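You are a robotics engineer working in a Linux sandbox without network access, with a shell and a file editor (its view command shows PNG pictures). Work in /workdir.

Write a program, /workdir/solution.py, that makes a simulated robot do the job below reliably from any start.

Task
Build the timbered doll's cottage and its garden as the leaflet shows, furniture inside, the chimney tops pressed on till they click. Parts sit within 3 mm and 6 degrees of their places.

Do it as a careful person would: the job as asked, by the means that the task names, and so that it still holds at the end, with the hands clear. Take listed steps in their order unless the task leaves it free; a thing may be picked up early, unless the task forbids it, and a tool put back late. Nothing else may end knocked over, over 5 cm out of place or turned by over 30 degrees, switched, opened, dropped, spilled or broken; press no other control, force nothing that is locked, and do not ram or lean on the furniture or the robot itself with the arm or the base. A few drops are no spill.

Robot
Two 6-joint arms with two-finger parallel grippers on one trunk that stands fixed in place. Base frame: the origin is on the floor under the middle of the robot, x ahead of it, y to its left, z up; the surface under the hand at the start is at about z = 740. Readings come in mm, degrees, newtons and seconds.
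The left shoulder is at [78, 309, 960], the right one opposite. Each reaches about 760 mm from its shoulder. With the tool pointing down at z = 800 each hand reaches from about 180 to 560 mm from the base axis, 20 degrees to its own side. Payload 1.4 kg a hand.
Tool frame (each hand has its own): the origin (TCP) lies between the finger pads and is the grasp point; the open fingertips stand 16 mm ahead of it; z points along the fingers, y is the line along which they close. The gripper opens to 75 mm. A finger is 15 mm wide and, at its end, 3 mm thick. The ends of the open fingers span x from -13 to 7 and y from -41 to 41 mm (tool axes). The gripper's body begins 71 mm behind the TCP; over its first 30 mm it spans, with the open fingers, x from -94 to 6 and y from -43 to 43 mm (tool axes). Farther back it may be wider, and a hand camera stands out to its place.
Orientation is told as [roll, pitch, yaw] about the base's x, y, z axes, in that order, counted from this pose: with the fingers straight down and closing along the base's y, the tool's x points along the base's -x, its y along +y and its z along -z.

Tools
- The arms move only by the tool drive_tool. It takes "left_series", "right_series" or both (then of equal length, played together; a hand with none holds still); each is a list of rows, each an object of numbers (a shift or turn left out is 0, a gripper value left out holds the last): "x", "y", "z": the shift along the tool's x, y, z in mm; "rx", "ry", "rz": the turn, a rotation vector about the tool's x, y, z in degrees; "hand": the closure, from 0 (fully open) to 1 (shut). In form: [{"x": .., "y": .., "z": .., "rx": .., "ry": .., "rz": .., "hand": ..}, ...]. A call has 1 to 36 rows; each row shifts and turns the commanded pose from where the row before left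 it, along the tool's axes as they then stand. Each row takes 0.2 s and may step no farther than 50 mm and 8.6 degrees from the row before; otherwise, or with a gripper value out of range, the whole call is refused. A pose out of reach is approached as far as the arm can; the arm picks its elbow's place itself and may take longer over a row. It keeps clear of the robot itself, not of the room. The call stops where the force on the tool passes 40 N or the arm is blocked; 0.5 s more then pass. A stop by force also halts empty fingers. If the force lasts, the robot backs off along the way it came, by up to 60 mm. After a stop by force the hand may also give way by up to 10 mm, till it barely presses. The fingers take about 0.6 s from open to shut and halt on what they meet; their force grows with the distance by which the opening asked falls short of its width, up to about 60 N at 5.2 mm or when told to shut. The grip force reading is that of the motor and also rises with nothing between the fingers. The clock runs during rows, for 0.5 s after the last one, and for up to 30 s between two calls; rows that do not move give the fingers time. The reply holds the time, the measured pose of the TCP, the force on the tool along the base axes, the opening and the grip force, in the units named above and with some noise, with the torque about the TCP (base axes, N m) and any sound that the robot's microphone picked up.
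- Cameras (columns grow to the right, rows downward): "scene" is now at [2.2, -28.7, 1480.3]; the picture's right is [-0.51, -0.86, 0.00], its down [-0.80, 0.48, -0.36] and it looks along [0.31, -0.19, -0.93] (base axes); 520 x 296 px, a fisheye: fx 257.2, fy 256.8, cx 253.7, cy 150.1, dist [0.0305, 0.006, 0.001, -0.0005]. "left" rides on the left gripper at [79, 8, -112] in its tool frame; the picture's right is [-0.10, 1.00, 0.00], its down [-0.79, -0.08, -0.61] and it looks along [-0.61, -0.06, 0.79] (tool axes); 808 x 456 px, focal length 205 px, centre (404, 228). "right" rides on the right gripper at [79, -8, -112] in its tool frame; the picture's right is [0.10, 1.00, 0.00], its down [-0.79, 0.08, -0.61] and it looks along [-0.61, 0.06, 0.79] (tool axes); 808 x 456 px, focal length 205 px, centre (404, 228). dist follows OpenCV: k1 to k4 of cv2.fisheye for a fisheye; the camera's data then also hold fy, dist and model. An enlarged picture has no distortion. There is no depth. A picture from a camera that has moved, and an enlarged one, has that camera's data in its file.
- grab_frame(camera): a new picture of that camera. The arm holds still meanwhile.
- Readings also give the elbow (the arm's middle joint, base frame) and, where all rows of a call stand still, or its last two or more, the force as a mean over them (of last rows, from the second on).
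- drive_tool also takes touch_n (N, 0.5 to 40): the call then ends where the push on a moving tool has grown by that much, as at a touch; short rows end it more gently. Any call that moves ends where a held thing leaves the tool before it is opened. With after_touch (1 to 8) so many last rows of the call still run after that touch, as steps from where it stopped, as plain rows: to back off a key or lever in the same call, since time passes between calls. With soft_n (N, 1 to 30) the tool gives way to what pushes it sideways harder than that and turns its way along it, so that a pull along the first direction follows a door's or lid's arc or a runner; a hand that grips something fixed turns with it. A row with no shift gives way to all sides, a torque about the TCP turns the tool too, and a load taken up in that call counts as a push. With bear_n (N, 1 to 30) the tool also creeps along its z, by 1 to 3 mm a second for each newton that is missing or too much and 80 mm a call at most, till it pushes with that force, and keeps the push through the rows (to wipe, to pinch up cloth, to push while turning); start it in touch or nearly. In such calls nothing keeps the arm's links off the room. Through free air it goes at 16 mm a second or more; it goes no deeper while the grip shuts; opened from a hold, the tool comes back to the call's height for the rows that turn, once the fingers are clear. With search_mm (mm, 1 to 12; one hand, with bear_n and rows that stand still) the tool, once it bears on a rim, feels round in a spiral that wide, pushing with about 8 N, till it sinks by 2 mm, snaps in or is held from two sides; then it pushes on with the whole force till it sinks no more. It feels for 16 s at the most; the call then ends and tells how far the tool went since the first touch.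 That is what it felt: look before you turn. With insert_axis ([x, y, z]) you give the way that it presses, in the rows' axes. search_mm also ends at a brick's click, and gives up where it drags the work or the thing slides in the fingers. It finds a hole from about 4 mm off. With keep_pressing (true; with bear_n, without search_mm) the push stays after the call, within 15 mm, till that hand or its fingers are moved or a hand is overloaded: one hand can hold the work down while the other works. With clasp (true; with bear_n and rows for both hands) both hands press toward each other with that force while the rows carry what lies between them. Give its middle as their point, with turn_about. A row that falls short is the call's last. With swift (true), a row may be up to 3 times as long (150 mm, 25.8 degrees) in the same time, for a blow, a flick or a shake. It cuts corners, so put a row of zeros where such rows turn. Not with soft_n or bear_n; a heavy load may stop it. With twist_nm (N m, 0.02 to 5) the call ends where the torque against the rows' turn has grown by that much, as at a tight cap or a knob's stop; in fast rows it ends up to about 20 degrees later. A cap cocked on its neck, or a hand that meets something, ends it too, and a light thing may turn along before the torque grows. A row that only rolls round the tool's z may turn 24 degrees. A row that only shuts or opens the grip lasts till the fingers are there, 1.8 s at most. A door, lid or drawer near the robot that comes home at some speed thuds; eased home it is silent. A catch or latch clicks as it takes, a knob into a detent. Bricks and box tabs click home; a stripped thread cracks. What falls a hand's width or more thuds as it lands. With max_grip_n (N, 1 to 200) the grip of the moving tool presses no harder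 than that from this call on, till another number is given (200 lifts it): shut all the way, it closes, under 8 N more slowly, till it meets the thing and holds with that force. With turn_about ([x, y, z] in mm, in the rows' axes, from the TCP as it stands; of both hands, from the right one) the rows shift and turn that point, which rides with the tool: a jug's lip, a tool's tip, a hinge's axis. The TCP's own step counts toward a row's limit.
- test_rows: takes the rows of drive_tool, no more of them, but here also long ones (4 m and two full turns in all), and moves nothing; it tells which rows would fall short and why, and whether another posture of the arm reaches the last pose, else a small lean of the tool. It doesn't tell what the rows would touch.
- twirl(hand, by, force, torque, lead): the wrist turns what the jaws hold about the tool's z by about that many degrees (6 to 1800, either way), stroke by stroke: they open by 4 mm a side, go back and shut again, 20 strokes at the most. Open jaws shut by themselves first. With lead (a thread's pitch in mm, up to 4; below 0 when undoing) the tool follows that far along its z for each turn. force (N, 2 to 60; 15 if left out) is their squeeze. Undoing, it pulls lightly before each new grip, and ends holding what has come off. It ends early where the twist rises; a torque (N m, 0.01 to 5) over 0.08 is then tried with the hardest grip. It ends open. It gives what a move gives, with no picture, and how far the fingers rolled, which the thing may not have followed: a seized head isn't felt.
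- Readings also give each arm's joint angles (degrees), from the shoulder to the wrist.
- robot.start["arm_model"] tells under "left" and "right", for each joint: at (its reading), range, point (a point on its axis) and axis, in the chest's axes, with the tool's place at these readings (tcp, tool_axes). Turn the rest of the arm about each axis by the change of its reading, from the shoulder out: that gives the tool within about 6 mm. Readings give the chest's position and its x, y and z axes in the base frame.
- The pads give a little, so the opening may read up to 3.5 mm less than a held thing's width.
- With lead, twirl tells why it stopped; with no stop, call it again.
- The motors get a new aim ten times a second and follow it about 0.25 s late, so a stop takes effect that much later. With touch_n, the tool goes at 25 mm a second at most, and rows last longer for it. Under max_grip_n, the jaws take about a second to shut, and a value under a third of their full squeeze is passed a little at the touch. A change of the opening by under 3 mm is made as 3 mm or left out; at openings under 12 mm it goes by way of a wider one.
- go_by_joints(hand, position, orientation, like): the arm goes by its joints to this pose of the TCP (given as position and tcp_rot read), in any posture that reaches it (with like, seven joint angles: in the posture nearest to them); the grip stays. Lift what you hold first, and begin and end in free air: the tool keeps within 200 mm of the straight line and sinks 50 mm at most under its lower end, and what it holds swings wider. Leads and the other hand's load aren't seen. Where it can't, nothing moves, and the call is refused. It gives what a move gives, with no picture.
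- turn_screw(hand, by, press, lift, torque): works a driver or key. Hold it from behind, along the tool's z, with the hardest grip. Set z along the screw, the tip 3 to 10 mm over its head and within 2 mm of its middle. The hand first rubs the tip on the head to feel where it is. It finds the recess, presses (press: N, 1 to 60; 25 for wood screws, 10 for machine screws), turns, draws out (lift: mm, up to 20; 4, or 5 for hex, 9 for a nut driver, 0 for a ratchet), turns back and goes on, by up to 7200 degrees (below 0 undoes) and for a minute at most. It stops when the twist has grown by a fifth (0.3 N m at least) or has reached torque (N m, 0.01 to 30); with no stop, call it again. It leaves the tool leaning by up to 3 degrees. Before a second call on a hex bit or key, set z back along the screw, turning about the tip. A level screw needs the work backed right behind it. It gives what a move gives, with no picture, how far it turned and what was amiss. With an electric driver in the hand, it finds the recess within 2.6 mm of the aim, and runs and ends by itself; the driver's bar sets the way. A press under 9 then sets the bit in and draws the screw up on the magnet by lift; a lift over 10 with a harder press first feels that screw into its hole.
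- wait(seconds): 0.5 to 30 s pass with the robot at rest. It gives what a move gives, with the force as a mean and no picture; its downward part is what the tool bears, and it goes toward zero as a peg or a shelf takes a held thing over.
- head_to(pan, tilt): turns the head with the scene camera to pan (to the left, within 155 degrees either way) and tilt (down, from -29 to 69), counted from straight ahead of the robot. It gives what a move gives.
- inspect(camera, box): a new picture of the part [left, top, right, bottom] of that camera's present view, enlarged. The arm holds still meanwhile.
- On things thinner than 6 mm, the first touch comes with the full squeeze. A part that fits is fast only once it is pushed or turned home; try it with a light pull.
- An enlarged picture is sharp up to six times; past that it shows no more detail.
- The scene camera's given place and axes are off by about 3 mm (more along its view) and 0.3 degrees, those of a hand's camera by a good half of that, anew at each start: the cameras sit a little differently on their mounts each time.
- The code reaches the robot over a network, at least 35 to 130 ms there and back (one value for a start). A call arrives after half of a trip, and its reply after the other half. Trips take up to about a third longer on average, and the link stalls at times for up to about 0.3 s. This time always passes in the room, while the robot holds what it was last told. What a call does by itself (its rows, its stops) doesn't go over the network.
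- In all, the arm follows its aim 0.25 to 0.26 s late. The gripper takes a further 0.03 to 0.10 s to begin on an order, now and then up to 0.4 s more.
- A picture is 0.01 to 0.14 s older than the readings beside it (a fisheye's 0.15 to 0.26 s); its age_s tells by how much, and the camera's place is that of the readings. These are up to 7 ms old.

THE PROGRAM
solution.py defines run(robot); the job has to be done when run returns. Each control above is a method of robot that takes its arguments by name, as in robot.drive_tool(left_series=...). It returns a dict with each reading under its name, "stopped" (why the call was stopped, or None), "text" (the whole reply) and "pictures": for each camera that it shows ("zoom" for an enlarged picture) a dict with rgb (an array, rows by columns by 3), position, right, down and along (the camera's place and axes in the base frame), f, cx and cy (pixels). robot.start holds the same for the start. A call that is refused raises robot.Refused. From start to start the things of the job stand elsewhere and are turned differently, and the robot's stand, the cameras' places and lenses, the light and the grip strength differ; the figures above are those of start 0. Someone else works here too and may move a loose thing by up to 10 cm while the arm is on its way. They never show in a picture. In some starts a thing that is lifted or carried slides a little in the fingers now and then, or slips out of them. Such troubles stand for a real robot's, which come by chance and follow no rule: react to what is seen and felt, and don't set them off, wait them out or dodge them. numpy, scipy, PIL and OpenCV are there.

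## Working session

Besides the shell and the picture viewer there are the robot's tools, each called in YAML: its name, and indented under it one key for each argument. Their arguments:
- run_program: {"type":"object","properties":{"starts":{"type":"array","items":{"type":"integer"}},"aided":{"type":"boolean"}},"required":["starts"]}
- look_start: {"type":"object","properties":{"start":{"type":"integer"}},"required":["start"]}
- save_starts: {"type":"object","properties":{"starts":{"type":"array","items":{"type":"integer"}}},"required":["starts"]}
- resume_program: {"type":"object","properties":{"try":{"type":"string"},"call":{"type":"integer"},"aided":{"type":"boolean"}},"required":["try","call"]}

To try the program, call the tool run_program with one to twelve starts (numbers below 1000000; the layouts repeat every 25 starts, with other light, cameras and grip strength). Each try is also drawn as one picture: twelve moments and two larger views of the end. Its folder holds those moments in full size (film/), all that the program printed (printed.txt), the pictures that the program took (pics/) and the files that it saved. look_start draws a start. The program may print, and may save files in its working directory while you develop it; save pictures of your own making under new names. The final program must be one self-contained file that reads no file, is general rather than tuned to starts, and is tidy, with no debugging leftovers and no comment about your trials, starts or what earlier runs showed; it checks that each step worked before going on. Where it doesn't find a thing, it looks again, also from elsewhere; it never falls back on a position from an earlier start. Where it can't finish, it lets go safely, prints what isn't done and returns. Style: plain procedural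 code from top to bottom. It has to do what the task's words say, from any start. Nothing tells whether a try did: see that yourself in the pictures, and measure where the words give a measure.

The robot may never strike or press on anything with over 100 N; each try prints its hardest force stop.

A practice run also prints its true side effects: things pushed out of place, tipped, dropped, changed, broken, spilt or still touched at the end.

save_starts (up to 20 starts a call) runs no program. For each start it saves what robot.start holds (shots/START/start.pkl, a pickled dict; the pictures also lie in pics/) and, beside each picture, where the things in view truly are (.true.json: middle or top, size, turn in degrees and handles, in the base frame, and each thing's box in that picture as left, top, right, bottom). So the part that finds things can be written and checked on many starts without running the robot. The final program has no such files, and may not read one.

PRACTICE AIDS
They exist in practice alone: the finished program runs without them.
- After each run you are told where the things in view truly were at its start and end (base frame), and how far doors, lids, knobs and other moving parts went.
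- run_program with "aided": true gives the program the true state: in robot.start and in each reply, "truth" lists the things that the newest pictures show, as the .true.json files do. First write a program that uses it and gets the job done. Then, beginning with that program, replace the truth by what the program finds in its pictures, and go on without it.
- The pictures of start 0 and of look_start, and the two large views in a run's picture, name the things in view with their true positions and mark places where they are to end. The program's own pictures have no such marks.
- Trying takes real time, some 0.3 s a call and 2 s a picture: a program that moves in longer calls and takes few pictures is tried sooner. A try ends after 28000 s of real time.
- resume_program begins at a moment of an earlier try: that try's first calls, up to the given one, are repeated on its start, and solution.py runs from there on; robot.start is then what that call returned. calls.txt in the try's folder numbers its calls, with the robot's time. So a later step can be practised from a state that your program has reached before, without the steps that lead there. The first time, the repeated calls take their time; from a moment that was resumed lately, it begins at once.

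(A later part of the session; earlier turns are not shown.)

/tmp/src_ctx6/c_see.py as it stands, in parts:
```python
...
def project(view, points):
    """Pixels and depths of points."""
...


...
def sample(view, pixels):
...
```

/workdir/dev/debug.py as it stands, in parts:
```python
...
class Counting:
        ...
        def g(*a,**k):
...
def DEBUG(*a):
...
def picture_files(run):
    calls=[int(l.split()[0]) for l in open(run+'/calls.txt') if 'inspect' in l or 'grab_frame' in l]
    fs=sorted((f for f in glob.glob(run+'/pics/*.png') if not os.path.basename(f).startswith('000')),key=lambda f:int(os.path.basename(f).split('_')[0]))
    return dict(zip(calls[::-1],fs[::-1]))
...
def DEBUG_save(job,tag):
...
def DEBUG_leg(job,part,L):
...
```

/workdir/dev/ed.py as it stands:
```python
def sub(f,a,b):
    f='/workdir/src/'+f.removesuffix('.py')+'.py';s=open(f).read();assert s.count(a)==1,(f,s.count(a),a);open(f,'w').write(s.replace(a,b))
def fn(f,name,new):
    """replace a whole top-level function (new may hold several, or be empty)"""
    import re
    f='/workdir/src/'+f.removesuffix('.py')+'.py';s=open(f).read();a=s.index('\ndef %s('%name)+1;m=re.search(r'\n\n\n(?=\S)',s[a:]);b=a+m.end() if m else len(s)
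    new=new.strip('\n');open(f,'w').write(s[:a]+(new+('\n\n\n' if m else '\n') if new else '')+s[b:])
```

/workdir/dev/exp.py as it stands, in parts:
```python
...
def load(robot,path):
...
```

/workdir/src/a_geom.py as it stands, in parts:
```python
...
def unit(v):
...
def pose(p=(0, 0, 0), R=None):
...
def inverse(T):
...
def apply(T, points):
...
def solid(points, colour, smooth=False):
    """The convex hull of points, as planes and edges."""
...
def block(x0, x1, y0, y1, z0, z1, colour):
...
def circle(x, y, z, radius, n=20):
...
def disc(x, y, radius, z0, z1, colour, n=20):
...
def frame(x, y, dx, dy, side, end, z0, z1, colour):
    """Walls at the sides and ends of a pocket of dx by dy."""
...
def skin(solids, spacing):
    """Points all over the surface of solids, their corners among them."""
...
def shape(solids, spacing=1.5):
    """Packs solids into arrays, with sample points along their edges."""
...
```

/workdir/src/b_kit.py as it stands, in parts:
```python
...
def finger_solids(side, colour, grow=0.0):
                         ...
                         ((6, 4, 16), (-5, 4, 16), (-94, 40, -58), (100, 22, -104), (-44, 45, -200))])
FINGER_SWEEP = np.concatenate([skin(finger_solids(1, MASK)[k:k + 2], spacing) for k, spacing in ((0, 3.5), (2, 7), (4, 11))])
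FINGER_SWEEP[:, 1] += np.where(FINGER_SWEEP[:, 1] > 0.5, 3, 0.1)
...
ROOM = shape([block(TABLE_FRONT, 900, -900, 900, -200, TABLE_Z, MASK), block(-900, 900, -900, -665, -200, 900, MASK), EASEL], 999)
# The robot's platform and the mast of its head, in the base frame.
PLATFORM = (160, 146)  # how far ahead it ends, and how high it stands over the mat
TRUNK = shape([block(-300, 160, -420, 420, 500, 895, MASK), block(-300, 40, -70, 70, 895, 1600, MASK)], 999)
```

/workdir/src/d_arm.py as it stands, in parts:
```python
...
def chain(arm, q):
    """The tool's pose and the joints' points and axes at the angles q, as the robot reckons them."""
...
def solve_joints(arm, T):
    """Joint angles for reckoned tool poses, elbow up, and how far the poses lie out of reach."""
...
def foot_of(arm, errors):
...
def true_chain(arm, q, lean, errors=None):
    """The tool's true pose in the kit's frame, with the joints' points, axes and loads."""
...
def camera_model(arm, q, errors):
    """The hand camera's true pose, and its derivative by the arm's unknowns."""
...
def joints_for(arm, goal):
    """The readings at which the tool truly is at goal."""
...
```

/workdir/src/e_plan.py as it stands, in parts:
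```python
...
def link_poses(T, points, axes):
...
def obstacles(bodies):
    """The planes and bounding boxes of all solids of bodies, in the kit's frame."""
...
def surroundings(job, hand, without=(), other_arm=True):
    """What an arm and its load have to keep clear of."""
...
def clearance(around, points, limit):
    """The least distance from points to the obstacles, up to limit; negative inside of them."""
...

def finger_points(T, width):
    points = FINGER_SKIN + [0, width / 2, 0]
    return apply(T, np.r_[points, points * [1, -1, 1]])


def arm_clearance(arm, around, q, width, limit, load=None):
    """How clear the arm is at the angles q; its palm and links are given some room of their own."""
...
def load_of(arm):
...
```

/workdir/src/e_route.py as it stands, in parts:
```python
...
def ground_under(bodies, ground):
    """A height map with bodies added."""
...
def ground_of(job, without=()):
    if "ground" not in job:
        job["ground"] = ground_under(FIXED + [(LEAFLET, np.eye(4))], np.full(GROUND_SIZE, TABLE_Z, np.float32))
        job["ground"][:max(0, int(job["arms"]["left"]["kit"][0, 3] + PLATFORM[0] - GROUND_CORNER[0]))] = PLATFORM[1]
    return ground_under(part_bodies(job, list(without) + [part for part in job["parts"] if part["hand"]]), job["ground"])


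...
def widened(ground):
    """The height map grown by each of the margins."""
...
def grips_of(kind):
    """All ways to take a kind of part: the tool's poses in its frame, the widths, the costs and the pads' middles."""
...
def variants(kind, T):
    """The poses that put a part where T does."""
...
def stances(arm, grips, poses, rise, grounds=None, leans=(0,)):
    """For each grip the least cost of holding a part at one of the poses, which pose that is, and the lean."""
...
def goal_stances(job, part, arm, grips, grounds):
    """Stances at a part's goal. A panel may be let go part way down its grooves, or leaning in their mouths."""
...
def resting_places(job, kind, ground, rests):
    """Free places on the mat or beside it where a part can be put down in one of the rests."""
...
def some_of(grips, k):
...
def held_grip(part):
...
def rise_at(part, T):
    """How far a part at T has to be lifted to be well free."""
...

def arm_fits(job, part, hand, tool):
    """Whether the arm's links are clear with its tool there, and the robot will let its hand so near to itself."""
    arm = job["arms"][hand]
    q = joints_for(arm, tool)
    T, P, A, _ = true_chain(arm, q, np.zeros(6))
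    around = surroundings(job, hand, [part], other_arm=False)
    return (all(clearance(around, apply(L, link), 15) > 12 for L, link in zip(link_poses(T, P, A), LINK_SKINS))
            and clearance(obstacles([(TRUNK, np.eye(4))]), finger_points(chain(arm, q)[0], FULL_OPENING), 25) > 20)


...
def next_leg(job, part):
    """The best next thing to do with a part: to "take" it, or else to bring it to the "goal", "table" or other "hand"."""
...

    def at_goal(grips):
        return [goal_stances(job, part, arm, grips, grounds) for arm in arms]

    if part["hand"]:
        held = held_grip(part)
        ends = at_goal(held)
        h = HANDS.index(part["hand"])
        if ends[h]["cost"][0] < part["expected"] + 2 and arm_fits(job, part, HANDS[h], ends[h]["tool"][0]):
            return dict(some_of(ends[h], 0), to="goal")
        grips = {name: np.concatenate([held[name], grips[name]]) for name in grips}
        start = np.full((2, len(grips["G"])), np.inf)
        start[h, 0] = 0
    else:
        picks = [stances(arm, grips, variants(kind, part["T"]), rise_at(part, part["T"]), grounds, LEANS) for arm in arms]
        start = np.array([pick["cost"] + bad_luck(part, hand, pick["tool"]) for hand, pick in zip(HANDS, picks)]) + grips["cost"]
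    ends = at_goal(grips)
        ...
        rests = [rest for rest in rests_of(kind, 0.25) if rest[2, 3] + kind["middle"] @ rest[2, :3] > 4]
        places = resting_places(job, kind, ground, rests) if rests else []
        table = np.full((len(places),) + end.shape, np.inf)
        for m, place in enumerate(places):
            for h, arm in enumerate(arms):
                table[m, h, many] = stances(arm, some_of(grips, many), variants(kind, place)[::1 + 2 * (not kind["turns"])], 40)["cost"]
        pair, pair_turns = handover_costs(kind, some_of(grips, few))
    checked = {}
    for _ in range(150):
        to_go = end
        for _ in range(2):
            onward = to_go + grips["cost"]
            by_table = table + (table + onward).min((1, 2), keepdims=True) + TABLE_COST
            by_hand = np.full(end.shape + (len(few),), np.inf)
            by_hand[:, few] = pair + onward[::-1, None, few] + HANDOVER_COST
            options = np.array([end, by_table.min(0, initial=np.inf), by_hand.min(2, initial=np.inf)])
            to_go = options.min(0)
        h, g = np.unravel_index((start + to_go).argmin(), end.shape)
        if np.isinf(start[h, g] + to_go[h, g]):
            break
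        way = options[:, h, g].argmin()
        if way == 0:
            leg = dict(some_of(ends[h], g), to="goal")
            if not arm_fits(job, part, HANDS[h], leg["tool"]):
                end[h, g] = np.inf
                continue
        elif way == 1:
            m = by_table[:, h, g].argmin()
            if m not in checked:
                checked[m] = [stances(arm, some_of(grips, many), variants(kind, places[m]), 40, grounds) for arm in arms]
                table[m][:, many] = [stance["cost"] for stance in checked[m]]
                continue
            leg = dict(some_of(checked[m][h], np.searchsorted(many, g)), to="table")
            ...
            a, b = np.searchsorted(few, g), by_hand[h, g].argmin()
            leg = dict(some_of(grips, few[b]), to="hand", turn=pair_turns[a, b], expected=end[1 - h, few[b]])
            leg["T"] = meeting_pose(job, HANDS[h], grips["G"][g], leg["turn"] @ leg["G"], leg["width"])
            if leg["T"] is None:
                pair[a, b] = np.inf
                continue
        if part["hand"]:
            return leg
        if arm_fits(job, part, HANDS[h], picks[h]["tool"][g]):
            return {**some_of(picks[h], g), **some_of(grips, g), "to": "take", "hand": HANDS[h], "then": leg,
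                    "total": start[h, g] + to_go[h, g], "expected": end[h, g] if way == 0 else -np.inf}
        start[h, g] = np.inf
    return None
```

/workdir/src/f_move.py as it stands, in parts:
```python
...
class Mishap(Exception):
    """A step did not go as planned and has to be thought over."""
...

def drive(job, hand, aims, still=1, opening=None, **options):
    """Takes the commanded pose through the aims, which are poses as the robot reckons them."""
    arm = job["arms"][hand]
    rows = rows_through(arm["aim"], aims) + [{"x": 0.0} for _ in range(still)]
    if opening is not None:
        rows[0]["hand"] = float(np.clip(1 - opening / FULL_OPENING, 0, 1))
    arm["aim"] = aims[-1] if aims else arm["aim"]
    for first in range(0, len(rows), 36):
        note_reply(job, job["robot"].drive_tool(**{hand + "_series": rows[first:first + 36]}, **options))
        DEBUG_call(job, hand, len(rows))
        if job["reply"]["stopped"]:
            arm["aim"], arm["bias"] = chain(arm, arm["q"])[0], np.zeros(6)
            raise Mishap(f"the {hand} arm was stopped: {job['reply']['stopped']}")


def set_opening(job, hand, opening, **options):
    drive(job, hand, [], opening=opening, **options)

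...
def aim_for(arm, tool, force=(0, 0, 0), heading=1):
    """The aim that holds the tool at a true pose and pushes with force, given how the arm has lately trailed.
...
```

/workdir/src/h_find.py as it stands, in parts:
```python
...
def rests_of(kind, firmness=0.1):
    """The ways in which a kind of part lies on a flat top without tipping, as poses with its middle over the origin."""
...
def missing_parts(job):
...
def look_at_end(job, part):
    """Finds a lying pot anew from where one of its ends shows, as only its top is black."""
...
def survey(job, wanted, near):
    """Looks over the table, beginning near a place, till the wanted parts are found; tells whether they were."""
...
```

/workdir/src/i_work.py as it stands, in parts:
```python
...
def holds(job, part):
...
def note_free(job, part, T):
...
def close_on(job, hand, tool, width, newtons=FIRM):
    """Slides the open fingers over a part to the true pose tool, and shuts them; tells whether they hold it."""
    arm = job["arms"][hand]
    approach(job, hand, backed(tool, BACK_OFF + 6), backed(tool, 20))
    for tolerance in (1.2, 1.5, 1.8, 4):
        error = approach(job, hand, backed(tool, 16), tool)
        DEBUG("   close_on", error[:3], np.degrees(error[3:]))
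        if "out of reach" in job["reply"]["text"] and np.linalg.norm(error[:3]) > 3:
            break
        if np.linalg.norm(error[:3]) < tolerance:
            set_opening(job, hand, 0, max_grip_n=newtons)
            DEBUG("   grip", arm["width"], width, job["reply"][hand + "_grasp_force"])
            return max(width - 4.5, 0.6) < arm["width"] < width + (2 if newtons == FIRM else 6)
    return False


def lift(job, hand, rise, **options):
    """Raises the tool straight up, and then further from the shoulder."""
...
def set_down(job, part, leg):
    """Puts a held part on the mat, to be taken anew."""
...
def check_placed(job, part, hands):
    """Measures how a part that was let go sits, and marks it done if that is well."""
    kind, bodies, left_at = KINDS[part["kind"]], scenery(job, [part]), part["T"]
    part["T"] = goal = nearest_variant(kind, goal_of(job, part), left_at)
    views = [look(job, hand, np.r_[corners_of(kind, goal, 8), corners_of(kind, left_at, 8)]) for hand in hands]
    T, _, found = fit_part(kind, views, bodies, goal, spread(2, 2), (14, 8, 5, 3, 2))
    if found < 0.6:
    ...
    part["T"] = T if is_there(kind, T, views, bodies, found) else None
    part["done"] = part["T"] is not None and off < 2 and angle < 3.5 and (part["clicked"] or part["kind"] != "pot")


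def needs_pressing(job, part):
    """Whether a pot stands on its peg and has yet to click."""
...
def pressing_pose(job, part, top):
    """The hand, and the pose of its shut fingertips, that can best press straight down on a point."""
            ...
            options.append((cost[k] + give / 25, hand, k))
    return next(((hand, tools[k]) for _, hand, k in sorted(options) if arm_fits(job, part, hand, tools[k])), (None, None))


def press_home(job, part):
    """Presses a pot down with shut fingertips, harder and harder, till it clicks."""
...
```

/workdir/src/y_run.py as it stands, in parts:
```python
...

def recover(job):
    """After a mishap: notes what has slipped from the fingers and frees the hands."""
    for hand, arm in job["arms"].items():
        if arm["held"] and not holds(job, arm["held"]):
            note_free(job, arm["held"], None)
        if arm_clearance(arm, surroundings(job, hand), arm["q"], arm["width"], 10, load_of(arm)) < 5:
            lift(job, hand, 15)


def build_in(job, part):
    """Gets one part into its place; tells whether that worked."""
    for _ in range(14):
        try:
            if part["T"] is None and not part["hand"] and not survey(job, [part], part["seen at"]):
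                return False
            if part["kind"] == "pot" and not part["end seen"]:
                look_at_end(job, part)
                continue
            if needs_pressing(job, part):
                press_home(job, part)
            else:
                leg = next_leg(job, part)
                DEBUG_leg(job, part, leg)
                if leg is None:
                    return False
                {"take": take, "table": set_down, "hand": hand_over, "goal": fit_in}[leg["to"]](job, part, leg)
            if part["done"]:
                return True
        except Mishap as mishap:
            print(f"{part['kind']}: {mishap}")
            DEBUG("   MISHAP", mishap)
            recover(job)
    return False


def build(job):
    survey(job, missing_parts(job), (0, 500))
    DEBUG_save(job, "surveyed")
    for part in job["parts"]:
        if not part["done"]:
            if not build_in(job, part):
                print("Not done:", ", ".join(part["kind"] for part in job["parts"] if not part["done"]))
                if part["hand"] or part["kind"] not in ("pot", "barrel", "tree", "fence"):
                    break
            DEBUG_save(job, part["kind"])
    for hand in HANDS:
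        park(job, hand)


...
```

resume_program:
  try: "036_start14"
  call: 104

```text
start 14: the program ran to its end; ended at 269 s after 563 calls; force stops 0; side effects: none; picture: runs/037_start14/film.png
truly, at the start (base frame, mm): long wall panel middle [478.0, 102.0, 778.0], turned -90.0 degrees; red door panel middle [426.0, 190.0, 778.0], turned -90.0 degrees; side wall panel middle [374.0, 70.0, 778.0], turned -90.0 degrees; window panel middle [374.0, 190.0, 778.0], turned -90.0 degrees; side wall panel middle [426.0, 70.0, 778.0], turned -90.0 degrees; window panel middle [322.0, 52.0, 778.0], turned -90.0 degrees; brick fireplace middle [475.0, 228.0, 772.0], turned 139.0 degrees; stair flight middle [189.0, -15.0, 773.0], turned -170.0 degrees; loft floor middle [266.0, 251.0, 763.0], turned -178.0 degrees; gable panel middle [318.0, -345.0, 774.0], turned -90.0 degrees; gable panel middle [370.0, -345.0, 774.0], turned -90.0 degrees; attic cot middle [333.0, -442.0, 757.0], turned -73.0 degrees; slate roof middle [434.0, -491.0, 788.0], turned 89.0 degrees; chimney stack middle [232.0, -400.0, 764.0], turned 141.0 degrees; picket fence middle [288.0, -75.0, 763.0], turned -90.0 degrees; picket fence middle [288.0, -185.0, 763.0], turned -90.0 degrees
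truly, at the end (base frame, mm): long wall panel middle [478.0, 102.0, 778.0], turned -90.0 degrees; red door panel middle [426.0, 190.0, 778.0], turned -90.0 degrees; side wall panel middle [374.0, 70.0, 778.0], turned -90.0 degrees; window panel middle [374.0, 190.0, 778.0], turned -90.0 degrees; side wall panel middle [426.0, 70.0, 778.0], turned -90.0 degrees; window panel middle [322.0, 52.0, 778.0], turned -90.0 degrees; brick fireplace middle [475.0, 228.0, 772.0], turned 139.0 degrees; stair flight middle [189.0, -15.0, 773.0], turned -170.0 degrees; loft floor middle [266.0, 251.0, 763.0], turned -178.0 degrees; gable panel middle [318.0, -345.0, 774.0], turned -90.0 degrees; gable panel middle [370.0, -345.0, 774.0], turned -90.0 degrees; attic cot middle [333.0, -442.0, 757.0], turned -73.0 degrees; slate roof middle [434.0, -491.0, 788.0], turned 89.0 degrees; chimney stack middle [232.0, -400.0, 764.0], turned 141.0 degrees; picket fence middle [288.0, -75.0, 763.0], turned -90.0 degrees; picket fence middle [288.0, -185.0, 763.0], turned -90.0 degrees
```

```bash
cd /workdir && cut -c1-600 $(ls -d runs/037*)/log.txt
```

```text
 104 resumed /workdir/runs/036_start14/job104.pkl
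 105 (np.float64(1.3290650865235696), np.float64(0.5075789332830376))
 148 w 20 yaw 0 t 0 ['169', '168', '168', '168', '166', '121*']
 190 w 20 yaw 0 t 8 ['162', '164', '168', '168', '165', '121*']
 232 w 20 yaw 0 t 15 ['158', '161', '168', '168', '164', '121*']
 274 w 20 yaw 0 t 22 ['151', '157', '168', '166', '161', '300*']
 316 w 20 yaw -90 t 0 ['206', '206', '190', '178', '121*', '121*']
 358 w 20 yaw -90 t 15 ['180', '176', '173', '173', '148', '121*']
 400 w 20 yaw -45 t 15 ['172', '172', '176', '175', '162', '300*']
 442 w 20 yaw 45 t 15 ['172', '172', '175', '175', '162', '121*']
 484 w 20 yaw 90 t 15 ['300*', '300*', '300*', '300*', '300*', '300*']
 526 w 20 yaw -170 t 0 ['259', '259', '227', '195', '121*', '121*']
 541 w 75 yaw 0 t 0 ['169', '168']
 555 w 75 yaw 0 t 8 ['162', '168']
 569 w 75 yaw 0 t 15 ['158', '168']
 583 w 75 yaw 0 t 22 ['151', '168']
 597 w 75 yaw -90 t 0 ['225', '207']
 611 w 75 yaw -90 t 15 ['204', '202']
 625 w 75 yaw -45 t 15 ['192', '195']
 639 w 75 yaw 45 t 15 ['192', '195']
 653 w 75 yaw 90 t 15 ['300*', '300*']
 667 w 75 yaw -170 t 0 ['265', '200']
 667 dict_keys(['stopped', 'clock', 'left_position', 'left_tcp_rot', 'left_force', 'left_moment', 'left_gripper_width', 'left_grasp_force', 'left_joint angles', 'left_elbow', 'right_position', 'right_tcp_rot', 'right_force', 'right_moment', 'right_gripper_width', 'right_grasp_force', 'right_joint angles', 'right_elbow', 'chest position', 'chest axes', 'head pan, tilt', '5.24 times; it has an f, cx and cy of its own']) dict_keys(['left', 'right']) dict_keys(['at', 'range', 'point', 'axis', 'slides', 'tcp', 'tool_axes'])
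 667 END cpu 2 real 47
```

```bash
cd /workdir && cat > dev/t.py <<'E'
from lib import *
import json
run='runs/036_start14';job=pickle.load(open(run+'/job104.pkl','rb'));st=None
ims=[]
for f in sorted(glob.glob(run+'/pics/*.png')):
    hand='left' if 'left' in f else 'right' if 'right' in f else None
    if not hand or '000' in f: continue
    d=json.load(open(f[:-4]+'.json'));arm=job['arms'][hand]
    C=pose(d['position'],np.array([d['right'],d['down'],d['along']]).T)
    q=solve_joints(arm,C@inverse(arm['mount']))[0];T=job['kit']@camera_model(arm,q,arm['errors'])[0]
    v=dict(arm['lens'],T=T);px,dep=project(v,np.array([[160,T[1,3],860.]]))
    if dep[0]>0 and (px>0).all() and (px[0]<v['size']).all():
        im=cv2.imread(f);im=(255*(im/255.)**.5).astype(np.uint8)
        for (x,z),c in (((160,895),(0,0,255)),((150,850),(0,255,0)),((150,795),(255,255,0)),((160,860),(255,0,255))):
            p,dd=project(v,np.array([[x,y,z] for y in range(-420,421,20)],float))
            for a,b in zip(p,dd):
                if b>20 and abs(a).max()<2000: cv2.circle(im,tuple(int(u) for u in a),2,c,-1)
        cv2.putText(im,str(T[:3,3].round()),(5,20),0,.6,(255,255,255),2);ims.append(im);print(f,T[:3,3].round())
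k=np.linspace(0,len(ims)-1,4).astype(int)
cv2.imwrite('v/a.png',np.vstack([np.hstack([ims[i] for i in k[:2]]),np.hstack([ims[i] for i in k[2:]])]))
E
python3 dev/t.py
```

```text
runs/036_start14/pics/030_left.png [ 392.   -0. 1119.]
runs/036_start14/pics/057_right.png [ 387. -256. 1116.]
runs/036_start14/pics/062_left.png [ 319.  273. 1044.]
runs/036_start14/pics/069_left.png [ 335.   97. 1041.]
runs/036_start14/pics/074_right.png [ 339. -156. 1047.]
runs/036_start14/pics/115_right.png [ 289. -236. 1027.]
```

View /workdir/v/a.png

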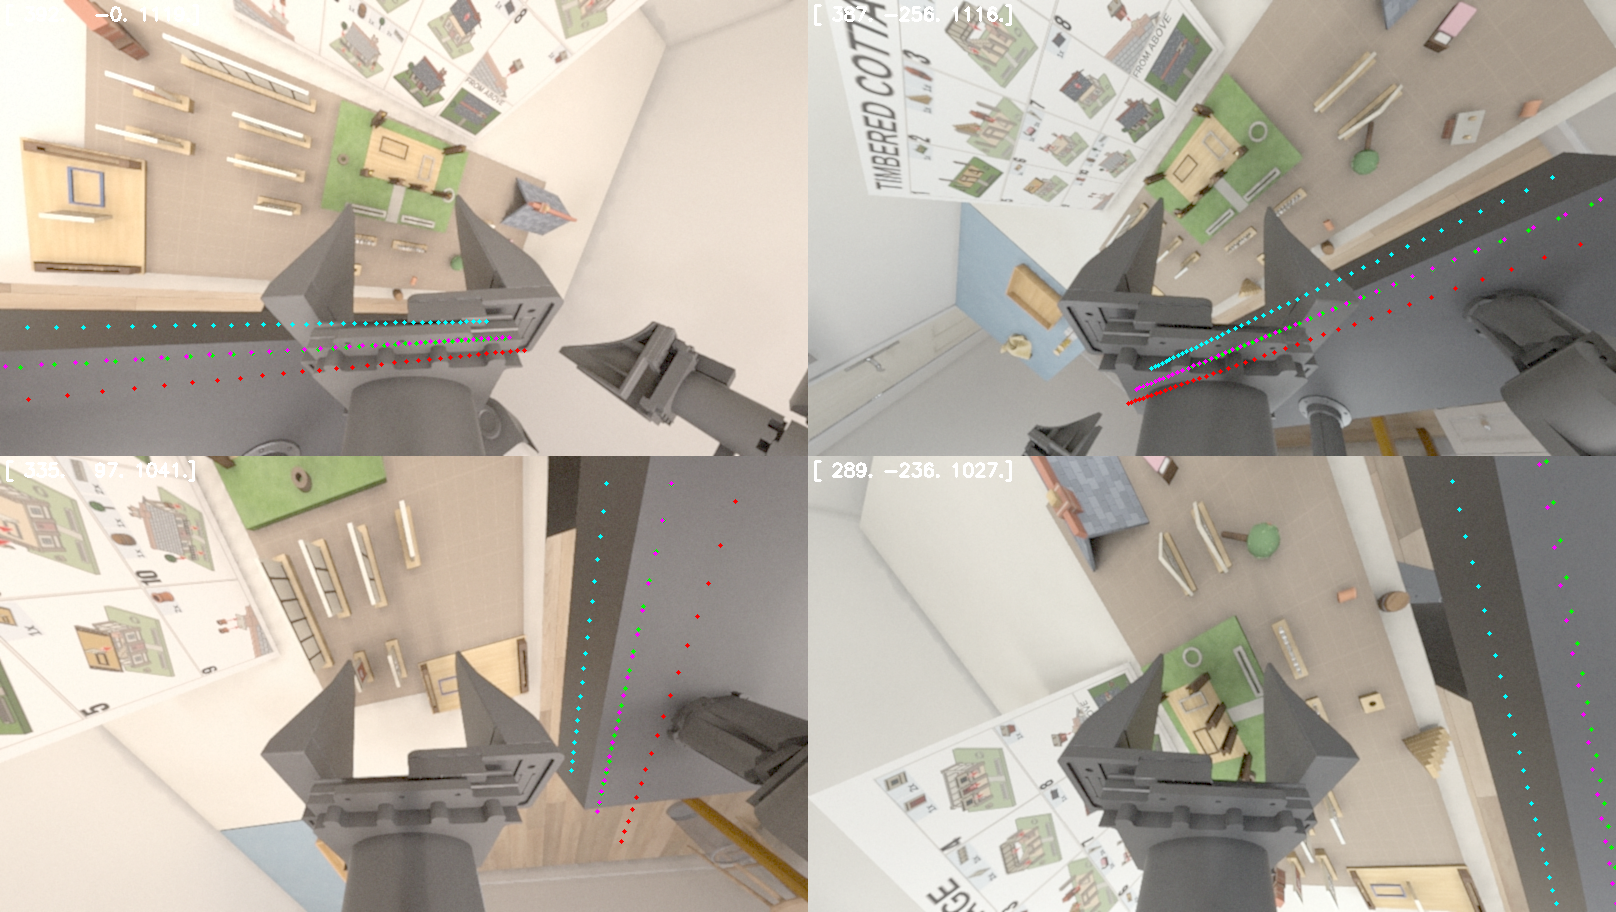

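```bash
cd /workdir && cat > dev/t.py <<'E'
from lib import *
import json
run='runs/036_start14';job=pickle.load(open(run+'/job104.pkl','rb'))
rows={'top':[],'bottom':[]}
for f in ['030_left','057_right','062_left','069_left','074_right','115_right']:
    hand=f[4:];d=json.load(open(run+'/pics/'+f+'.json'));arm=job['arms'][hand];im=cv2.GaussianBlur(cv2.imread(run+'/pics/'+f+'.png').astype(np.float32),(0,0),.7)
    C=pose(d['position'],np.array([d['right'],d['down'],d['along']]).T)
    q=solve_joints(arm,C@inverse(arm['mount']))[0];T=job['kit']@camera_model(arm,q,arm['errors'])[0];v=dict(arm['lens'],T=T,image=im)
    zs=np.arange(730,900,.5);G=np.stack(np.broadcast_arrays(150.,np.arange(-380,380,5.)[:,None],zs[None]),-1)
    px,dep=project(v,G);ok=((px>2)&(px<v['size']-3)).all(-1).all(1)&(dep>0).all(1)
    if ok.sum()<5: continue
    pr=np.log(sample(v,px[ok]).mean(-1)+5);g=np.median(np.diff(pr,axis=1),axis=0)
    zb=zs[g.argmin()];zt=zs[(g*(zs[1:]>zb+15)).argmax()];print(f,T[:3,3].round(),zb,zt)
    for n,z in (('bottom',zb),('top',zt)):
        a=np.array([150-T[0,3],z-T[2,3]]);nn=unit([a[1],-a[0]]);rows[n].append(np.r_[nn,nn@[150,z]])
for n,r in rows.items():
    r=np.array(r);x=np.linalg.lstsq(r[:,:2],r[:,2],rcond=None)[0];print(n,x,r[:,:2]@x-r[:,2])
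E
python3 dev/t.py
```

```text
030_left [ 392.   -0. 1119.] 787.5 828.0
057_right [ 387. -256. 1116.] 765.5 828.5
062_left [ 319.  273. 1044.] 756.5 826.5
069_left [ 335.   97. 1041.] 760.5 829.5
074_right [ 339. -156. 1047.] 755.5 826.5
top [162.46 842.82] [-0.12 -0.52  0.13 -0.64  1.15]
bottom [244.9  909.79] [-4.68  2.08 -4.41  2.76  4.24]
```

```bash
cd /workdir && for s in 5 3 10; do echo == $s; awk '/ roof take/{p=1} /SAVED chimney/{p=0} p' runs/034_start$s/log.txt | grep -E "take|goal|aligned|entered|lowered|placed|bearer" | cut -c1-150 | head -24; done
```

```text
== 5
 524 roof take right w8.0 tilt 10 lean 0 total 0.8 at [   5. -250.    1.] then goal tilt 10 lean 0 cost 0.0 sunk 6
 535 roof goal  tilt 10 lean 0 cost 0.0 sunk 6
 544    bearer 0.43 [ 0.55 -0.13  0.34] [0.01 0.02 0.28]
 544 roof goal  tilt 11 lean 0 cost 1.4 sunk 6
 550    bearer 0.49 [ 0.62 -0.06  0.4 ] [-0.03  0.06  0.26]
 558    bearer 0.63 [ 0.56 -0.1   0.41] [-0.06  0.07  0.26]
 558    aligned 1.58 4.06
 566    bearer 0.48 [ 0.55 -0.11  0.43] [-0.05  0.08  0.25]
 566    aligned 0.97 1.47
 571    bearer 0.61 [ 0.54 -0.11  0.44] [-0.05  0.07  0.25]
 571    aligned 0.30 -0.22
 572    lowered to 6 errors 0.47 0.09 [-1.5 -1.4  6.1]
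 574    bearer 0.46 [ 0.54 -0.61  0.35] [0.06 0.09 0.11]
 574    entered 1.36 -0.78
 579    placed 0.74 off 1.75 angle 0.16 [ 0.41  0.99 -0.35]
 580 chimney take right w22.0 tilt 20 lean 0 total 1.0 at [-174. -336.   -0.] then goal tilt 20 lean 0 cost 0.3 sunk 8.6
 591 chimney goal  tilt 20 lean 0 cost 0.3 sunk 8.6
 598    bearer 0.70 [0.63 0.22 0.65] [-0.07 -0.03  0.12]
 602    bearer 0.59 [0.28 0.04 1.06] [-0.05 -0.01  0.15]
 602    aligned 0.82 2.12
 603    lowered to 8 errors 0.81 -1.69 [-1.8 -0.9  4.7]
 605    bearer 0.30 [0.43 0.08 0.93] [ 0.04 -0.16  0.17]
 605    entered 1.46 -2.13
 606    lowered to 8.6 errors 2.14 -1.56 [ 2.  -0.2  5.7]
== 3
 616 roof take right w8.0 tilt 1 lean 0 total 9.1 at [  -0. -369.    1.] then table tilt 0 lean 0 cost 0.1 sunk None
 635 roof take right w8.0 tilt 40 lean 0 total 2.5 at [   5. -504.   -9.] then goal tilt 40 lean 0 cost 0.9 sunk 6
 646 roof goal  tilt 41 lean 0 cost 0.9 sunk 6
 658    bearer 0.45 [ 0.59 -0.23  0.19] [-0.02  0.05 -0.17]
 666    bearer 0.66 [ 0.62 -0.25  0.16] [ 0.02  0.06 -0.19]
 666    aligned 2.37 0.57
 672    bearer 0.51 [ 0.59 -0.23  0.23] [ 0.02  0.03 -0.15]
 672    aligned 0.49 1.40
 673    lowered to 6 errors 0.66 -0.51 [0.4 0.8 4.7]
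 675    bearer 0.42 [ 0.56 -0.17  0.12] [ 0.14  0.03 -0.17]
 675    entered 1.08 0.40
 681    placed 0.64 off 0.76 angle 0.37 [ 1.21 -0.51  0.28]
 682 chimney take left w22.0 tilt 40 lean 0 total 2.5 at [-180. -219.   -0.] then goal tilt 40 lean 0 cost 1.0 sunk 8.6
 695 chimney goal  tilt 40 lean 0 cost 1.0 sunk 8.6
 702    bearer 0.65 [0.69 0.02 0.4 ] [-0.    0.1  -0.19]
 706    bearer 0.41 [0.8  0.37 0.59] [ 0.18  0.09 -0.23]
 706    aligned 0.22 -0.39
 707    lowered to 8 errors 0.64 -1.90 [ 2.5 -1.   5.7]
 709    bearer 0.40 [ 0.88 -0.16  0.14] [ 0.2   0.36 -0.24]
 709    entered 0.11 -0.35
 710    lowered to 8.6 errors 0.51 0.16 [-1.3  0.3  4.9]
 715    placed 0.68 off 0.79 angle 0.40 [ 1.5  -0.74  0.58]
== 10
 780 roof take right w8.0 tilt 30 lean 6 total 7.2 at [   7. -250.   -0.] then goal tilt 30 lean 0 cost 1.8 sunk 6
 793 roof goal  tilt 30 lean 0 cost 1.7 sunk 6
 802    bearer 0.65 [0.44 0.72 0.21] [-0.07  0.06 -0.11]
 809    bearer 0.95 [0.45 0.69 0.27] [-0.08  0.08 -0.1 ]
 809    aligned 0.84 -0.52
 810    lowered to 6 errors 1.40 0.33 [4.7 0.1 4.3]
 812    bearer 0.00 [0.45 0.69 0.27] [-0.08  0.08 -0.1 ]
 812    entered 1.47 -0.65
 817    placed 0.66 off 1.81 angle 0.47 [ 0.08  2.41 -0.13]
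 818 chimney take right w34.0 tilt 30 lean 0 total 1.7 at [-223. -159.   -0.] then goal tilt 30 lean 0 cost 0.3 sunk 8.6
 828 chimney goal  tilt 31 lean 0 cost 0.4 sunk 8.6
 837    bearer 0.77 [0.02 1.88 0.47] [-0.08 -0.17 -0.15]
 844    bearer 0.66 [-0.26  1.46  0.39] [-0.14 -0.12 -0.31]
 844    aligned 0.22 -1.12
 845    lowered to 8 errors 0.45 -1.32 [2.8 1.  5.2]
 847    bearer 0.63 [-0.3   1.32 -0.27] [-0.22 -0.2  -0.31]
 847    entered 0.32 -0.54
 848    lowered to 8.6 errors 0.26 0.06 [1.3 0.5 3.4]
 853    placed 0.67 off 0.68 angle 0.74 [-0.81  1.3   0.52]
```

```bash
cd /workdir && cat > dev/t.py <<'E'
from ed import *
sub('b_kit','''# The robot's platform and the mast of its head, in the base frame.
PLATFORM = (160, 146)  # how far ahead it ends, and how high it stands over the mat
TRUNK = shape([block(-300, 160, -420, 420, 500, 895, MASK), block(-300, 40, -70, 70, 895, 1600, MASK)], 999)''',
'''# The robot's platform, the mast of its head and the feet of its arms, in the base frame.
TRUNK = shape([block(-300, 160, -420, 420, 500, 842, MASK), block(-300, 40, -70, 70, 842, 1600, MASK)]
              + [disc(60, y, 55, 842, 995, MASK, 12) for y in (-300, 300)], 999)''')
sub('b_kit','''FINGER_SWEEP = np.concatenate(''','''FINGER_HULL = skin([solid(np.concatenate([piece["points"] for piece in finger_solids(1, MASK)]), MASK)], 8)
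FINGER_SWEEP = np.concatenate(''')
sub('e_route','''        job["ground"] = ground_under(FIXED + [(LEAFLET, np.eye(4))], np.full(GROUND_SIZE, TABLE_Z, np.float32))
        job["ground"][:max(0, int(job["arms"]["left"]["kit"][0, 3] + PLATFORM[0] - GROUND_CORNER[0]))] = PLATFORM[1]
''','''        job["ground"] = ground_under(FIXED + [(LEAFLET, np.eye(4)), (TRUNK, job["arms"]["left"]["kit"])],
                                     np.full(GROUND_SIZE, TABLE_Z, np.float32))
''')
sub('e_plan','''def finger_points(T, width):
    points = FINGER_SKIN + [0, width / 2, 0]
''','''def finger_points(T, width, finger=FINGER_SKIN):
    points = finger + [0, width / 2, 0]
''')
fn('e_route','arm_fits','''
def arm_fits(job, part, hand, tool, width):
    """Whether the arm's links are clear with its tool there, and the robot will let its hand so near to itself."""
    arm = job["arms"][hand]
    q = joints_for(arm, tool)
    if clearance(obstacles([(TRUNK, np.eye(4))]), finger_points(chain(arm, q)[0], width + 12, FINGER_HULL), 10) < 6:
        return False
    T, P, A, _ = true_chain(arm, q, np.zeros(6))
    around = surroundings(job, hand, [part], other_arm=False)
    return all(clearance(around, apply(L, link), 15) > 12 for L, link in zip(link_poses(T, P, A), LINK_SKINS))
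''')
sub('e_route','ends[h]["tool"][0]):','ends[h]["tool"][0], part["width"]):')
sub('e_route','''            if not arm_fits(job, part, HANDS[h], leg["tool"]):
                end[h, g]''','''            if not arm_fits(job, part, HANDS[h], leg["tool"], grips["width"][g]):
                end[h, g]''')
sub('e_route','''            if not arm_fits(job, part, HANDS[h], leg["tool"]):
                table[m''','''            if not arm_fits(job, part, HANDS[h], leg["tool"], grips["width"][g]):
                table[m''')
sub('e_route','picks[h]["tool"][g]):','picks[h]["tool"][g], grips["width"][g]):')
sub('e_route','for _ in range(150):','for _ in range(400):')
sub('i_work','arm_fits(job, part, hand, tools[k]))','arm_fits(job, part, hand, tools[k], 0))')
sub('f_move','''            raise Mishap(f"the {hand} arm was stopped: {job['reply']['stopped']}")
''','''            raise Mishap(f"the {hand} arm was stopped: {job['reply']['stopped']}")
        if "out of reach" in job["reply"]["text"] and (first + 36 < len(rows) or is_astray(arm, 9, 3)):
            arm["aim"], arm["bias"] = chain(arm, arm["q"])[0], np.zeros(6)
            raise Mishap(f"the {hand} arm fell short of its aim")
''')
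sub('f_move','''def drive(job,''','''def is_astray(arm, mm, degrees):
    distance, angle = gap(arm["aim"], chain(arm, arm["q"])[0])
    return distance > mm or angle > degrees


def drive(job,''')
sub('i_work','''    part["done"] = part["T"] is not None and off < 2 and''','''    # The chimney and its pots will share the roof's error.
    limit = min(1.3 + 0.15 * len(part["tried"]), 2.2) if part["kind"] == "roof" else 2
    part["done"] = part["T"] is not None and off < limit and''')
fn('y_run','recover','''
def recover(job):
    """After a mishap: notes what has slipped from the fingers and frees the hands."""
    for hand, arm in job["arms"].items():
        if arm["held"] and not holds(job, arm["held"]):
            note_free(job, arm["held"], None)
        if arm_clearance(arm, surroundings(job, hand), arm["q"], arm["width"], 10, load_of(arm)) < 5:
            lift(job, hand, 15)


def attempt(job, step, *arguments):
    """Does a step and returns its result; after a mishap it frees the hands and returns None."""
    try:
        return step(job, *arguments)
    except (Mishap, job["robot"].Refused) as mishap:
        print(f"{step.__name__}: {mishap}")
        DEBUG("   MISHAP", step.__name__, mishap)
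    if step is not recover:
        attempt(job, recover)
    return None


def advance(job, part):
    """Does the next thing for a part; returns False if there is nothing that can be done."""
    if part["T"] is None and not part["hand"]:
        return survey(job, [part], part["seen at"])
    if part["kind"] == "pot" and not part["end seen"]:
        look_at_end(job, part)
    elif needs_pressing(job, part):
        press_home(job, part)
    else:
        leg = next_leg(job, part)
        DEBUG_leg(job, part, leg)
        if leg is None:
            return False
        {"take": take, "table": set_down, "hand": hand_over, "goal": fit_in}[leg["to"]](job, part, leg)
    return True


def put_away(job, part):
    """Puts a held part down wherever there is room for it; returns False if there is none."""
    kind, arm, ground = KINDS[part["kind"]], job["arms"][part["hand"]], ground_of(job)
    grounds = widened(ground)
    for place in resting_places(job, kind, ground, rests_of(kind)):
        leg = some_of(stances(arm, held_grip(part), variants(kind, place), 40, grounds), 0)
        if np.isfinite(leg["cost"]) and arm_fits(job, part, part["hand"], leg["tool"], part["width"]):
            set_down(job, part, leg)
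            return True
    return False
''')
fn('y_run','build_in','''
def build_in(job, part):
    """Gets one part into its place; tells whether that worked. Where it is stuck, it puts the part down and looks anew."""
    dead_ends = 0
    for _ in range(24):
        if attempt(job, advance, part) is False:
            dead_ends += 1
            if part["hand"]:
                attempt(job, put_away, part)
            elif dead_ends > 1:
                part["T"] = None
        if part["done"] or dead_ends > 3:
            break
    for _ in range(3):
        if part["hand"]:
            attempt(job, put_away, part)
    return part["done"]
''')
fn('y_run','build','''
def build(job):
    attempt(job, survey, missing_parts(job), (0, 500))
    DEBUG_save(job, "surveyed")
    for part in job["parts"]:
        if not part["done"] and not build_in(job, part) and part["kind"] not in ("pot", "barrel", "tree", "fence"):
            break
        DEBUG_save(job, part["kind"])
    for hand in HANDS:
        attempt(job, park, hand)
    left = [part["kind"] for part in job["parts"] if not part["done"]]
    print("Not done: " + ", ".join(left) if left else "The cottage and its garden are built.")
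''')
sub('i_work','''        if "out of reach" in job["reply"]["text"] and np.linalg.norm(error[:3]) > 3:
            break
''','''        if "out of reach" in job["reply"]["text"] and np.linalg.norm(error[:3]) > 3:
            break
''')
E
python3 dev/t.py; cat > dev/f8.py <<'E'
"""f8.py JOBFILE [kinds]: plan every remaining part of a saved job"""
from lib import *
def tilt(T): return np.degrees(np.arccos(-T[2,2]))
job=pickle.load(open(sys.argv[1],'rb'));only=sys.argv[2:]
for p in job['parts']:
    if p['done']: continue
    if p['T'] is not None and (not only or p['kind'] in only):
        t=time.time();L=next_leg(job,p);t=time.time()-t
        if L is None: print('  %-10s NONE'%p['kind'],p['T'][:3,3],'%.1fs'%t)
        else:
            n=L['then'];print('  %-10s %5s w%4.1f tilt %2.0f lean %3.0f -> %-5s'%(p['kind'],L['hand'],L['width'],tilt(L['tool']),L['lean'],n['to']),('tilt %2.0f lean %3.0f'%(tilt(n['tool']),n['lean']) if n['to']!='hand' else ' '*16),'total %.1f (%.1f %.1f) %.1fs'%(L['total'],L['cost'],L['expected'],t),p['T'][:3,3].round())
    p['T']=p['goal']
    if p['kind']=='pot':
        t=time.time();h,T=pressing_pose(job,p,apply(p['T'],15*Z));print('     press',h,h and 'tilt %.0f give %.0f'%(tilt(T),gap(T,T)[0]+gap(aim_for(job['arms'][h],T),aim_for(job['arms'][h],T,-20*Z))[0]),'%.1fs'%(time.time()-t))
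E
python3 dev/f8.py runs/036_start14/job104.pkl; for s in 5 0; do python3 dev/f8.py $(ls runs/034_start$s/job*.pkl | sort -V | sed -n 2p) pot barrel tree; done
```

```text
  stair      right w18.0 tilt 15 lean   0 -> goal  tilt 10 lean   0 total 1.6 (0.6 0.9) 1.5s [-251.  117.    2.]
  fireplace   left w24.0 tilt 40 lean   0 -> goal  tilt 40 lean   0 total 2.1 (0.6 0.9) 0.8s [ 32. 358.   0.]
  long wall  right w 4.0 tilt 30 lean   0 -> goal  tilt 30 lean   0 total 2.6 (1.6 0.3) 0.8s [ 34. 232.   0.]
  side wall  right w 4.0 tilt 10 lean   0 -> goal  tilt 10 lean   0 total 0.6 (0.6 0.0) 0.7s [-70. 200.   0.]
  side wall  right w 4.0 tilt 20 lean   0 -> goal  tilt 20 lean   0 total 0.9 (0.6 0.2) 0.2s [-18. 200.   0.]
  door        left w 4.0 tilt 30 lean   0 -> goal  tilt 30 lean   0 total 2.6 (0.6 1.6) 0.5s [-18. 320.   0.]
  window     right w 4.0 tilt 30 lean   0 -> goal  tilt 30 lean   0 total 1.5 (0.6 0.3) 0.6s [-70. 320.   0.]
  window     right w 4.0 tilt  0 lean   0 -> goal  tilt  0 lean   0 total 1.0 (0.6 0.4) 0.2s [-122.  182.    0.]
  loft        left w 5.0 tilt 40 lean   0 -> goal  tilt 40 lean   0 total 2.2 (0.6 0.8) 1.4s [-179.  381.    0.]
  cot        right w 2.4 tilt  0 lean   0 -> goal  tilt  0 lean   0 total 3.8 (3.7 0.1) 0.6s [-112. -312.   -0.]
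  gable      right w 4.0 tilt 10 lean   0 -> goal  tilt 10 lean   0 total 0.5 (0.5 0.0) 0.4s [-126. -215.    0.]
  gable      right w 4.0 tilt  0 lean   0 -> goal  tilt  0 lean   0 total 0.5 (0.5 0.0) 0.2s [ -74. -215.    0.]
  roof       right w 8.0 tilt 10 lean   0 -> goal  tilt 10 lean   0 total 0.8 (0.7 0.0) 1.1s [ -11. -361.    1.]
  chimney    right w22.0 tilt 10 lean   0 -> goal  tilt 10 lean   0 total 0.8 (0.6 0.1) 0.5s [-213. -270.   -0.]
  pot        right w15.0 tilt  6 lean   0 -> table tilt  6 lean   0 total 16.3 (1.1 -inf) 1.0s [-222.  -87.    6.]
     press right tilt 9 give 57 0.3s
  pot        right w12.0 tilt 21 lean   0 -> goal  tilt 70 lean   0 total 7.5 (3.0 3.0) 0.2s [-248. -318.    6.]
     press right tilt 9 give 55 0.2s
  barrel     NONE [-266.13  -58.26   -8.48] 0.4s
  tree       right w32.2 tilt 16 lean   0 -> goal  tilt 60 lean   0 total 6.0 (3.8 2.1) 0.3s [-138. -214.    3.]
  fence      right w 4.0 tilt  0 lean   0 -> goal  tilt  0 lean   0 total 0.8 (0.8 0.0) 0.5s [-156.   55.    0.]
  fence      right w 4.0 tilt  0 lean   0 -> goal  tilt  0 lean   0 total 0.8 (0.8 0.0) 0.2s [-156.  -55.    0.]
  pot        NONE [-268.71   23.79   -2.32] 1.3s
     press right tilt 9 give 62 0.3s
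  pot        right w15.0 tilt  4 lean   0 -> table tilt  6 lean   0 total 16.4 (1.1 -inf) 0.9s [-171. -207.    6.]
     press right tilt 9 give 59 0.3s
  barrel     right w21.2 tilt  8 lean   0 -> goal  tilt 10 lean   0 total 2.7 (2.2 0.4) 0.4s [-184. -182.   -0.]
  tree       right w32.2 tilt 17 lean   0 -> goal  tilt 60 lean   0 total 6.1 (4.2 1.8) 0.3s [-168. -219.    3.]
  pot        right w12.0 tilt  7 lean   0 -> goal  tilt 90 lean   0 total 7.3 (3.4 3.4) 0.8s [-226.  -13.    6.]
     press right tilt 37 give 117 0.2s
  pot        NONE [-120.53 -273.24    5.98] 0.2s
     press right tilt 44 give 118 0.2s
  barrel     NONE [-245.31   63.53    0.7 ] 0.5s
  tree       NONE [-217.48 -250.76   10.41] 9.1s
```

```bash
cd /workdir && cat > dev/f9.py <<'E'
"""f9.py JOBFILE index: why no leg"""
from lib import *
def tilt(T): return np.degrees(np.arccos(-T[2,2]))
job=pickle.load(open(sys.argv[1],'rb'))
for i in map(int,sys.argv[2:]):
    for p in job['parts'][:i]: p['T']=p['goal']
    part=job['parts'][i];kind=KINDS[part['kind']];grips=grips_of(kind);grounds=widened(ground_of(job,[part]));print(part['kind'],part['T'][:3,3],'up',part['T'][:3,2],len(grips['G']),job['kit'][:3,3])
    for h,arm in job['arms'].items():
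        a=stances(arm,grips,variants(kind,part['T']),rise_at(part,part['T']),None,LEANS);b=stances(arm,grips,variants(kind,part['T']),rise_at(part,part['T']),grounds,LEANS)
        fits=[arm_fits(job,part,h,b['tool'][g],grips['width'][g]) for g in np.flatnonzero(np.isfinite(b['cost']))]
        c=stances(arm,grips,variants(kind,part['goal']),20);d=goal_stances(job,part,arm,grips,grounds);k=np.flatnonzero(np.isfinite(d['cost']))
        f2=[arm_fits(job,part,h,d['tool'][g],grips['width'][g]) for g in k]
        print(' ',h,'pick reach',np.isfinite(a['cost']).sum(),'room',np.isfinite(b['cost']).sum(),'fits',sum(fits),'| goal reach',np.isfinite(c['cost']).sum(),'room',len(k),'fits',sum(f2),'tilts',sorted({int(round(tilt(d['tool'][g]))) for g in k}))
E
python3 dev/f9.py runs/036_start14/job104.pkl 16; python3 dev/f9.py $(ls runs/034_start5/job*.pkl | sort -V | sed -n 2p) 14;  python3 dev/f9.py $(ls runs/034_start0/job*.pkl | sort -V | sed -n 2p) 14 15 16 17 18 19
```

```text
barrel [-266.13  -58.26   -8.48] up [ 0.04 -0.01  1.  ] 838 [ 452.21 -131.68  745.83]
  left pick reach 258 room 72 fits 0 | goal reach 83 room 0 fits 0 tilts []
  right pick reach 256 room 66 fits 8 | goal reach 335 room 100 fits 100 tilts [10, 20, 30, 40, 50]
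pot [-268.71   23.79   -2.32] up [-0.27 -0.96 -0.06] 838 [447.45 -74.48 746.02]
  left pick reach 82 room 0 fits 0 | goal reach 231 room 107 fits 107 tilts [40, 50, 60, 70, 80, 90]
  right pick reach 98 room 0 fits 0 | goal reach 460 room 234 fits 234 tilts [0, 10, 20, 30, 40, 50, 60, 70, 80, 90]
pot [-225.54  -12.69    5.95] up [0.97 0.25 0.  ] 838 [589.93 -77.03 747.41]
  left pick reach 277 room 54 fits 52 | goal reach 148 room 72 fits 72 tilts [60, 70, 80, 90, 100]
  right pick reach 170 room 42 fits 31 | goal reach 231 room 103 fits 24 tilts [40, 50, 60, 70, 80, 90]
pot [-120.53 -273.24    5.98] up [ 0.12 -0.99  0.  ] 838 [589.93 -77.03 747.41]
  left pick reach 0 room 0 fits 0 | goal reach 119 room 55 fits 55 tilts [70, 80, 90, 100]
  right pick reach 421 room 156 fits 0 | goal reach 231 room 86 fits 0 tilts [40, 50, 60, 70, 80, 90]
barrel [-245.31   63.53    0.7 ] up [0. 0. 1.] 838 [589.93 -77.03 747.41]
  left pick reach 287 room 256 fits 220 | goal reach 27 room 0 fits 0 tilts []
  right pick reach 287 room 256 fits 224 | goal reach 279 room 66 fits 0 tilts [20, 30, 40, 50]
tree [-217.48 -250.76   10.41] up [-0.99  0.14 -0.08] 1114 [589.93 -77.03 747.41]
  left pick reach 39 room 2 fits 1 | goal reach 168 room 93 fits 78 tilts [40, 50, 60, 70]
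  right pick reach 385 room 337 fits 49 | goal reach 68 room 27 fits 0 tilts [60, 70]
fence [-156.4   55.     0. ] up [0. 0. 1.] 3678 [589.93 -77.03 747.41]
  left pick reach 796 room 141 fits 141 | goal reach 415 room 68 fits 68 tilts [30, 40, 50]
  right pick reach 915 room 170 fits 80 | goal reach 552 room 46 fits 0 tilts [20, 30, 40]
fence [-156.4  -55.     0. ] up [0. 0. 1.] 3678 [589.93 -77.03 747.41]
  left pick reach 548 room 93 fits 93 | goal reach 179 room 0 fits 0 tilts []
  right pick reach 1104 room 246 fits 46 | goal reach 1171 room 330 fits 63 tilts [0, 10, 20, 30, 40, 50]
```

```bash
cd /workdir && cat > dev/t.py <<'E'
from lib import *
OFF=pickle.load(open('dev/OFF.pkl','rb'))
for d in sorted(glob.glob('runs/03[2-6]_start*')):
    s=int(d.split('start')[1]);fs=sorted(glob.glob(d+'/job*.pkl'),key=lambda f:int(f.split('job')[-1][:-4]))
    if len(fs)<2: continue
    job=pickle.load(open(fs[-1],'rb'));print(d,'scene',job['kit'][:3,3]-OFF[s%25],[ (apply(foot_of(a,a['errors']),a['points'][0])+OFF[s%25]-a['points'][0]).round(1) for a in job['arms'].values()])
E
python3 dev/t.py
```

```text
runs/033_start0 scene [-4.43  2.97 -1.59] [array([-7.1, -2.3, -0.5]), array([-13.8,   1.6,   0.4])]
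runs/033_start1 scene [ 4.3  -1.12 -2.92] [array([23.2, -2.2,  3.7]), array([16.7, -3. , -3.4])]
runs/033_start13 scene [-1.52  6.15 -1.96] [array([-5.9, -0.6, -0.6]), array([-9.9,  3.7,  1.6])]
runs/033_start5 scene [ 2.64  5.45 -2.54] [array([ 2.9, -3.1, -0.6]), array([13.9,  1.3, -4.2])]
runs/034_start0 scene [-4.42  2.97 -1.59] [array([-3.7, -2.4, -0.8]), array([-13. ,   1.3,   0.2])]
runs/034_start1 scene [ 4.3  -1.12 -2.92] [array([17.3, -2.2, -6.6]), array([17.8, -2.3, -4.9])]
runs/034_start10 scene [ 2.43 -0.    3.96] [array([ 6.3, -2.4, -2.1]), array([-10.5,  -0.2,  -2. ])]
runs/034_start14 scene [ 7.85 -1.58 -3.15] [array([ 6.9, -3.4, -1.8]), array([11.7,  2.9, -2.5])]
runs/034_start3 scene [ 4.84 -0.39  2.12] [array([ 0.8,  3.4, -2.6]), array([ 2.2, -1.1, -1.1])]
runs/034_start5 scene [ 3.1   5.52 -2.98] [array([ 3.1, -3.5, -0.3]), array([13.7,  1.7, -4. ])]
runs/036_start14 scene [ 7.86 -1.68 -3.17] [array([ 6.5, -3.5, -3.2]), array([11.5,  2.9, -3.3])]
```

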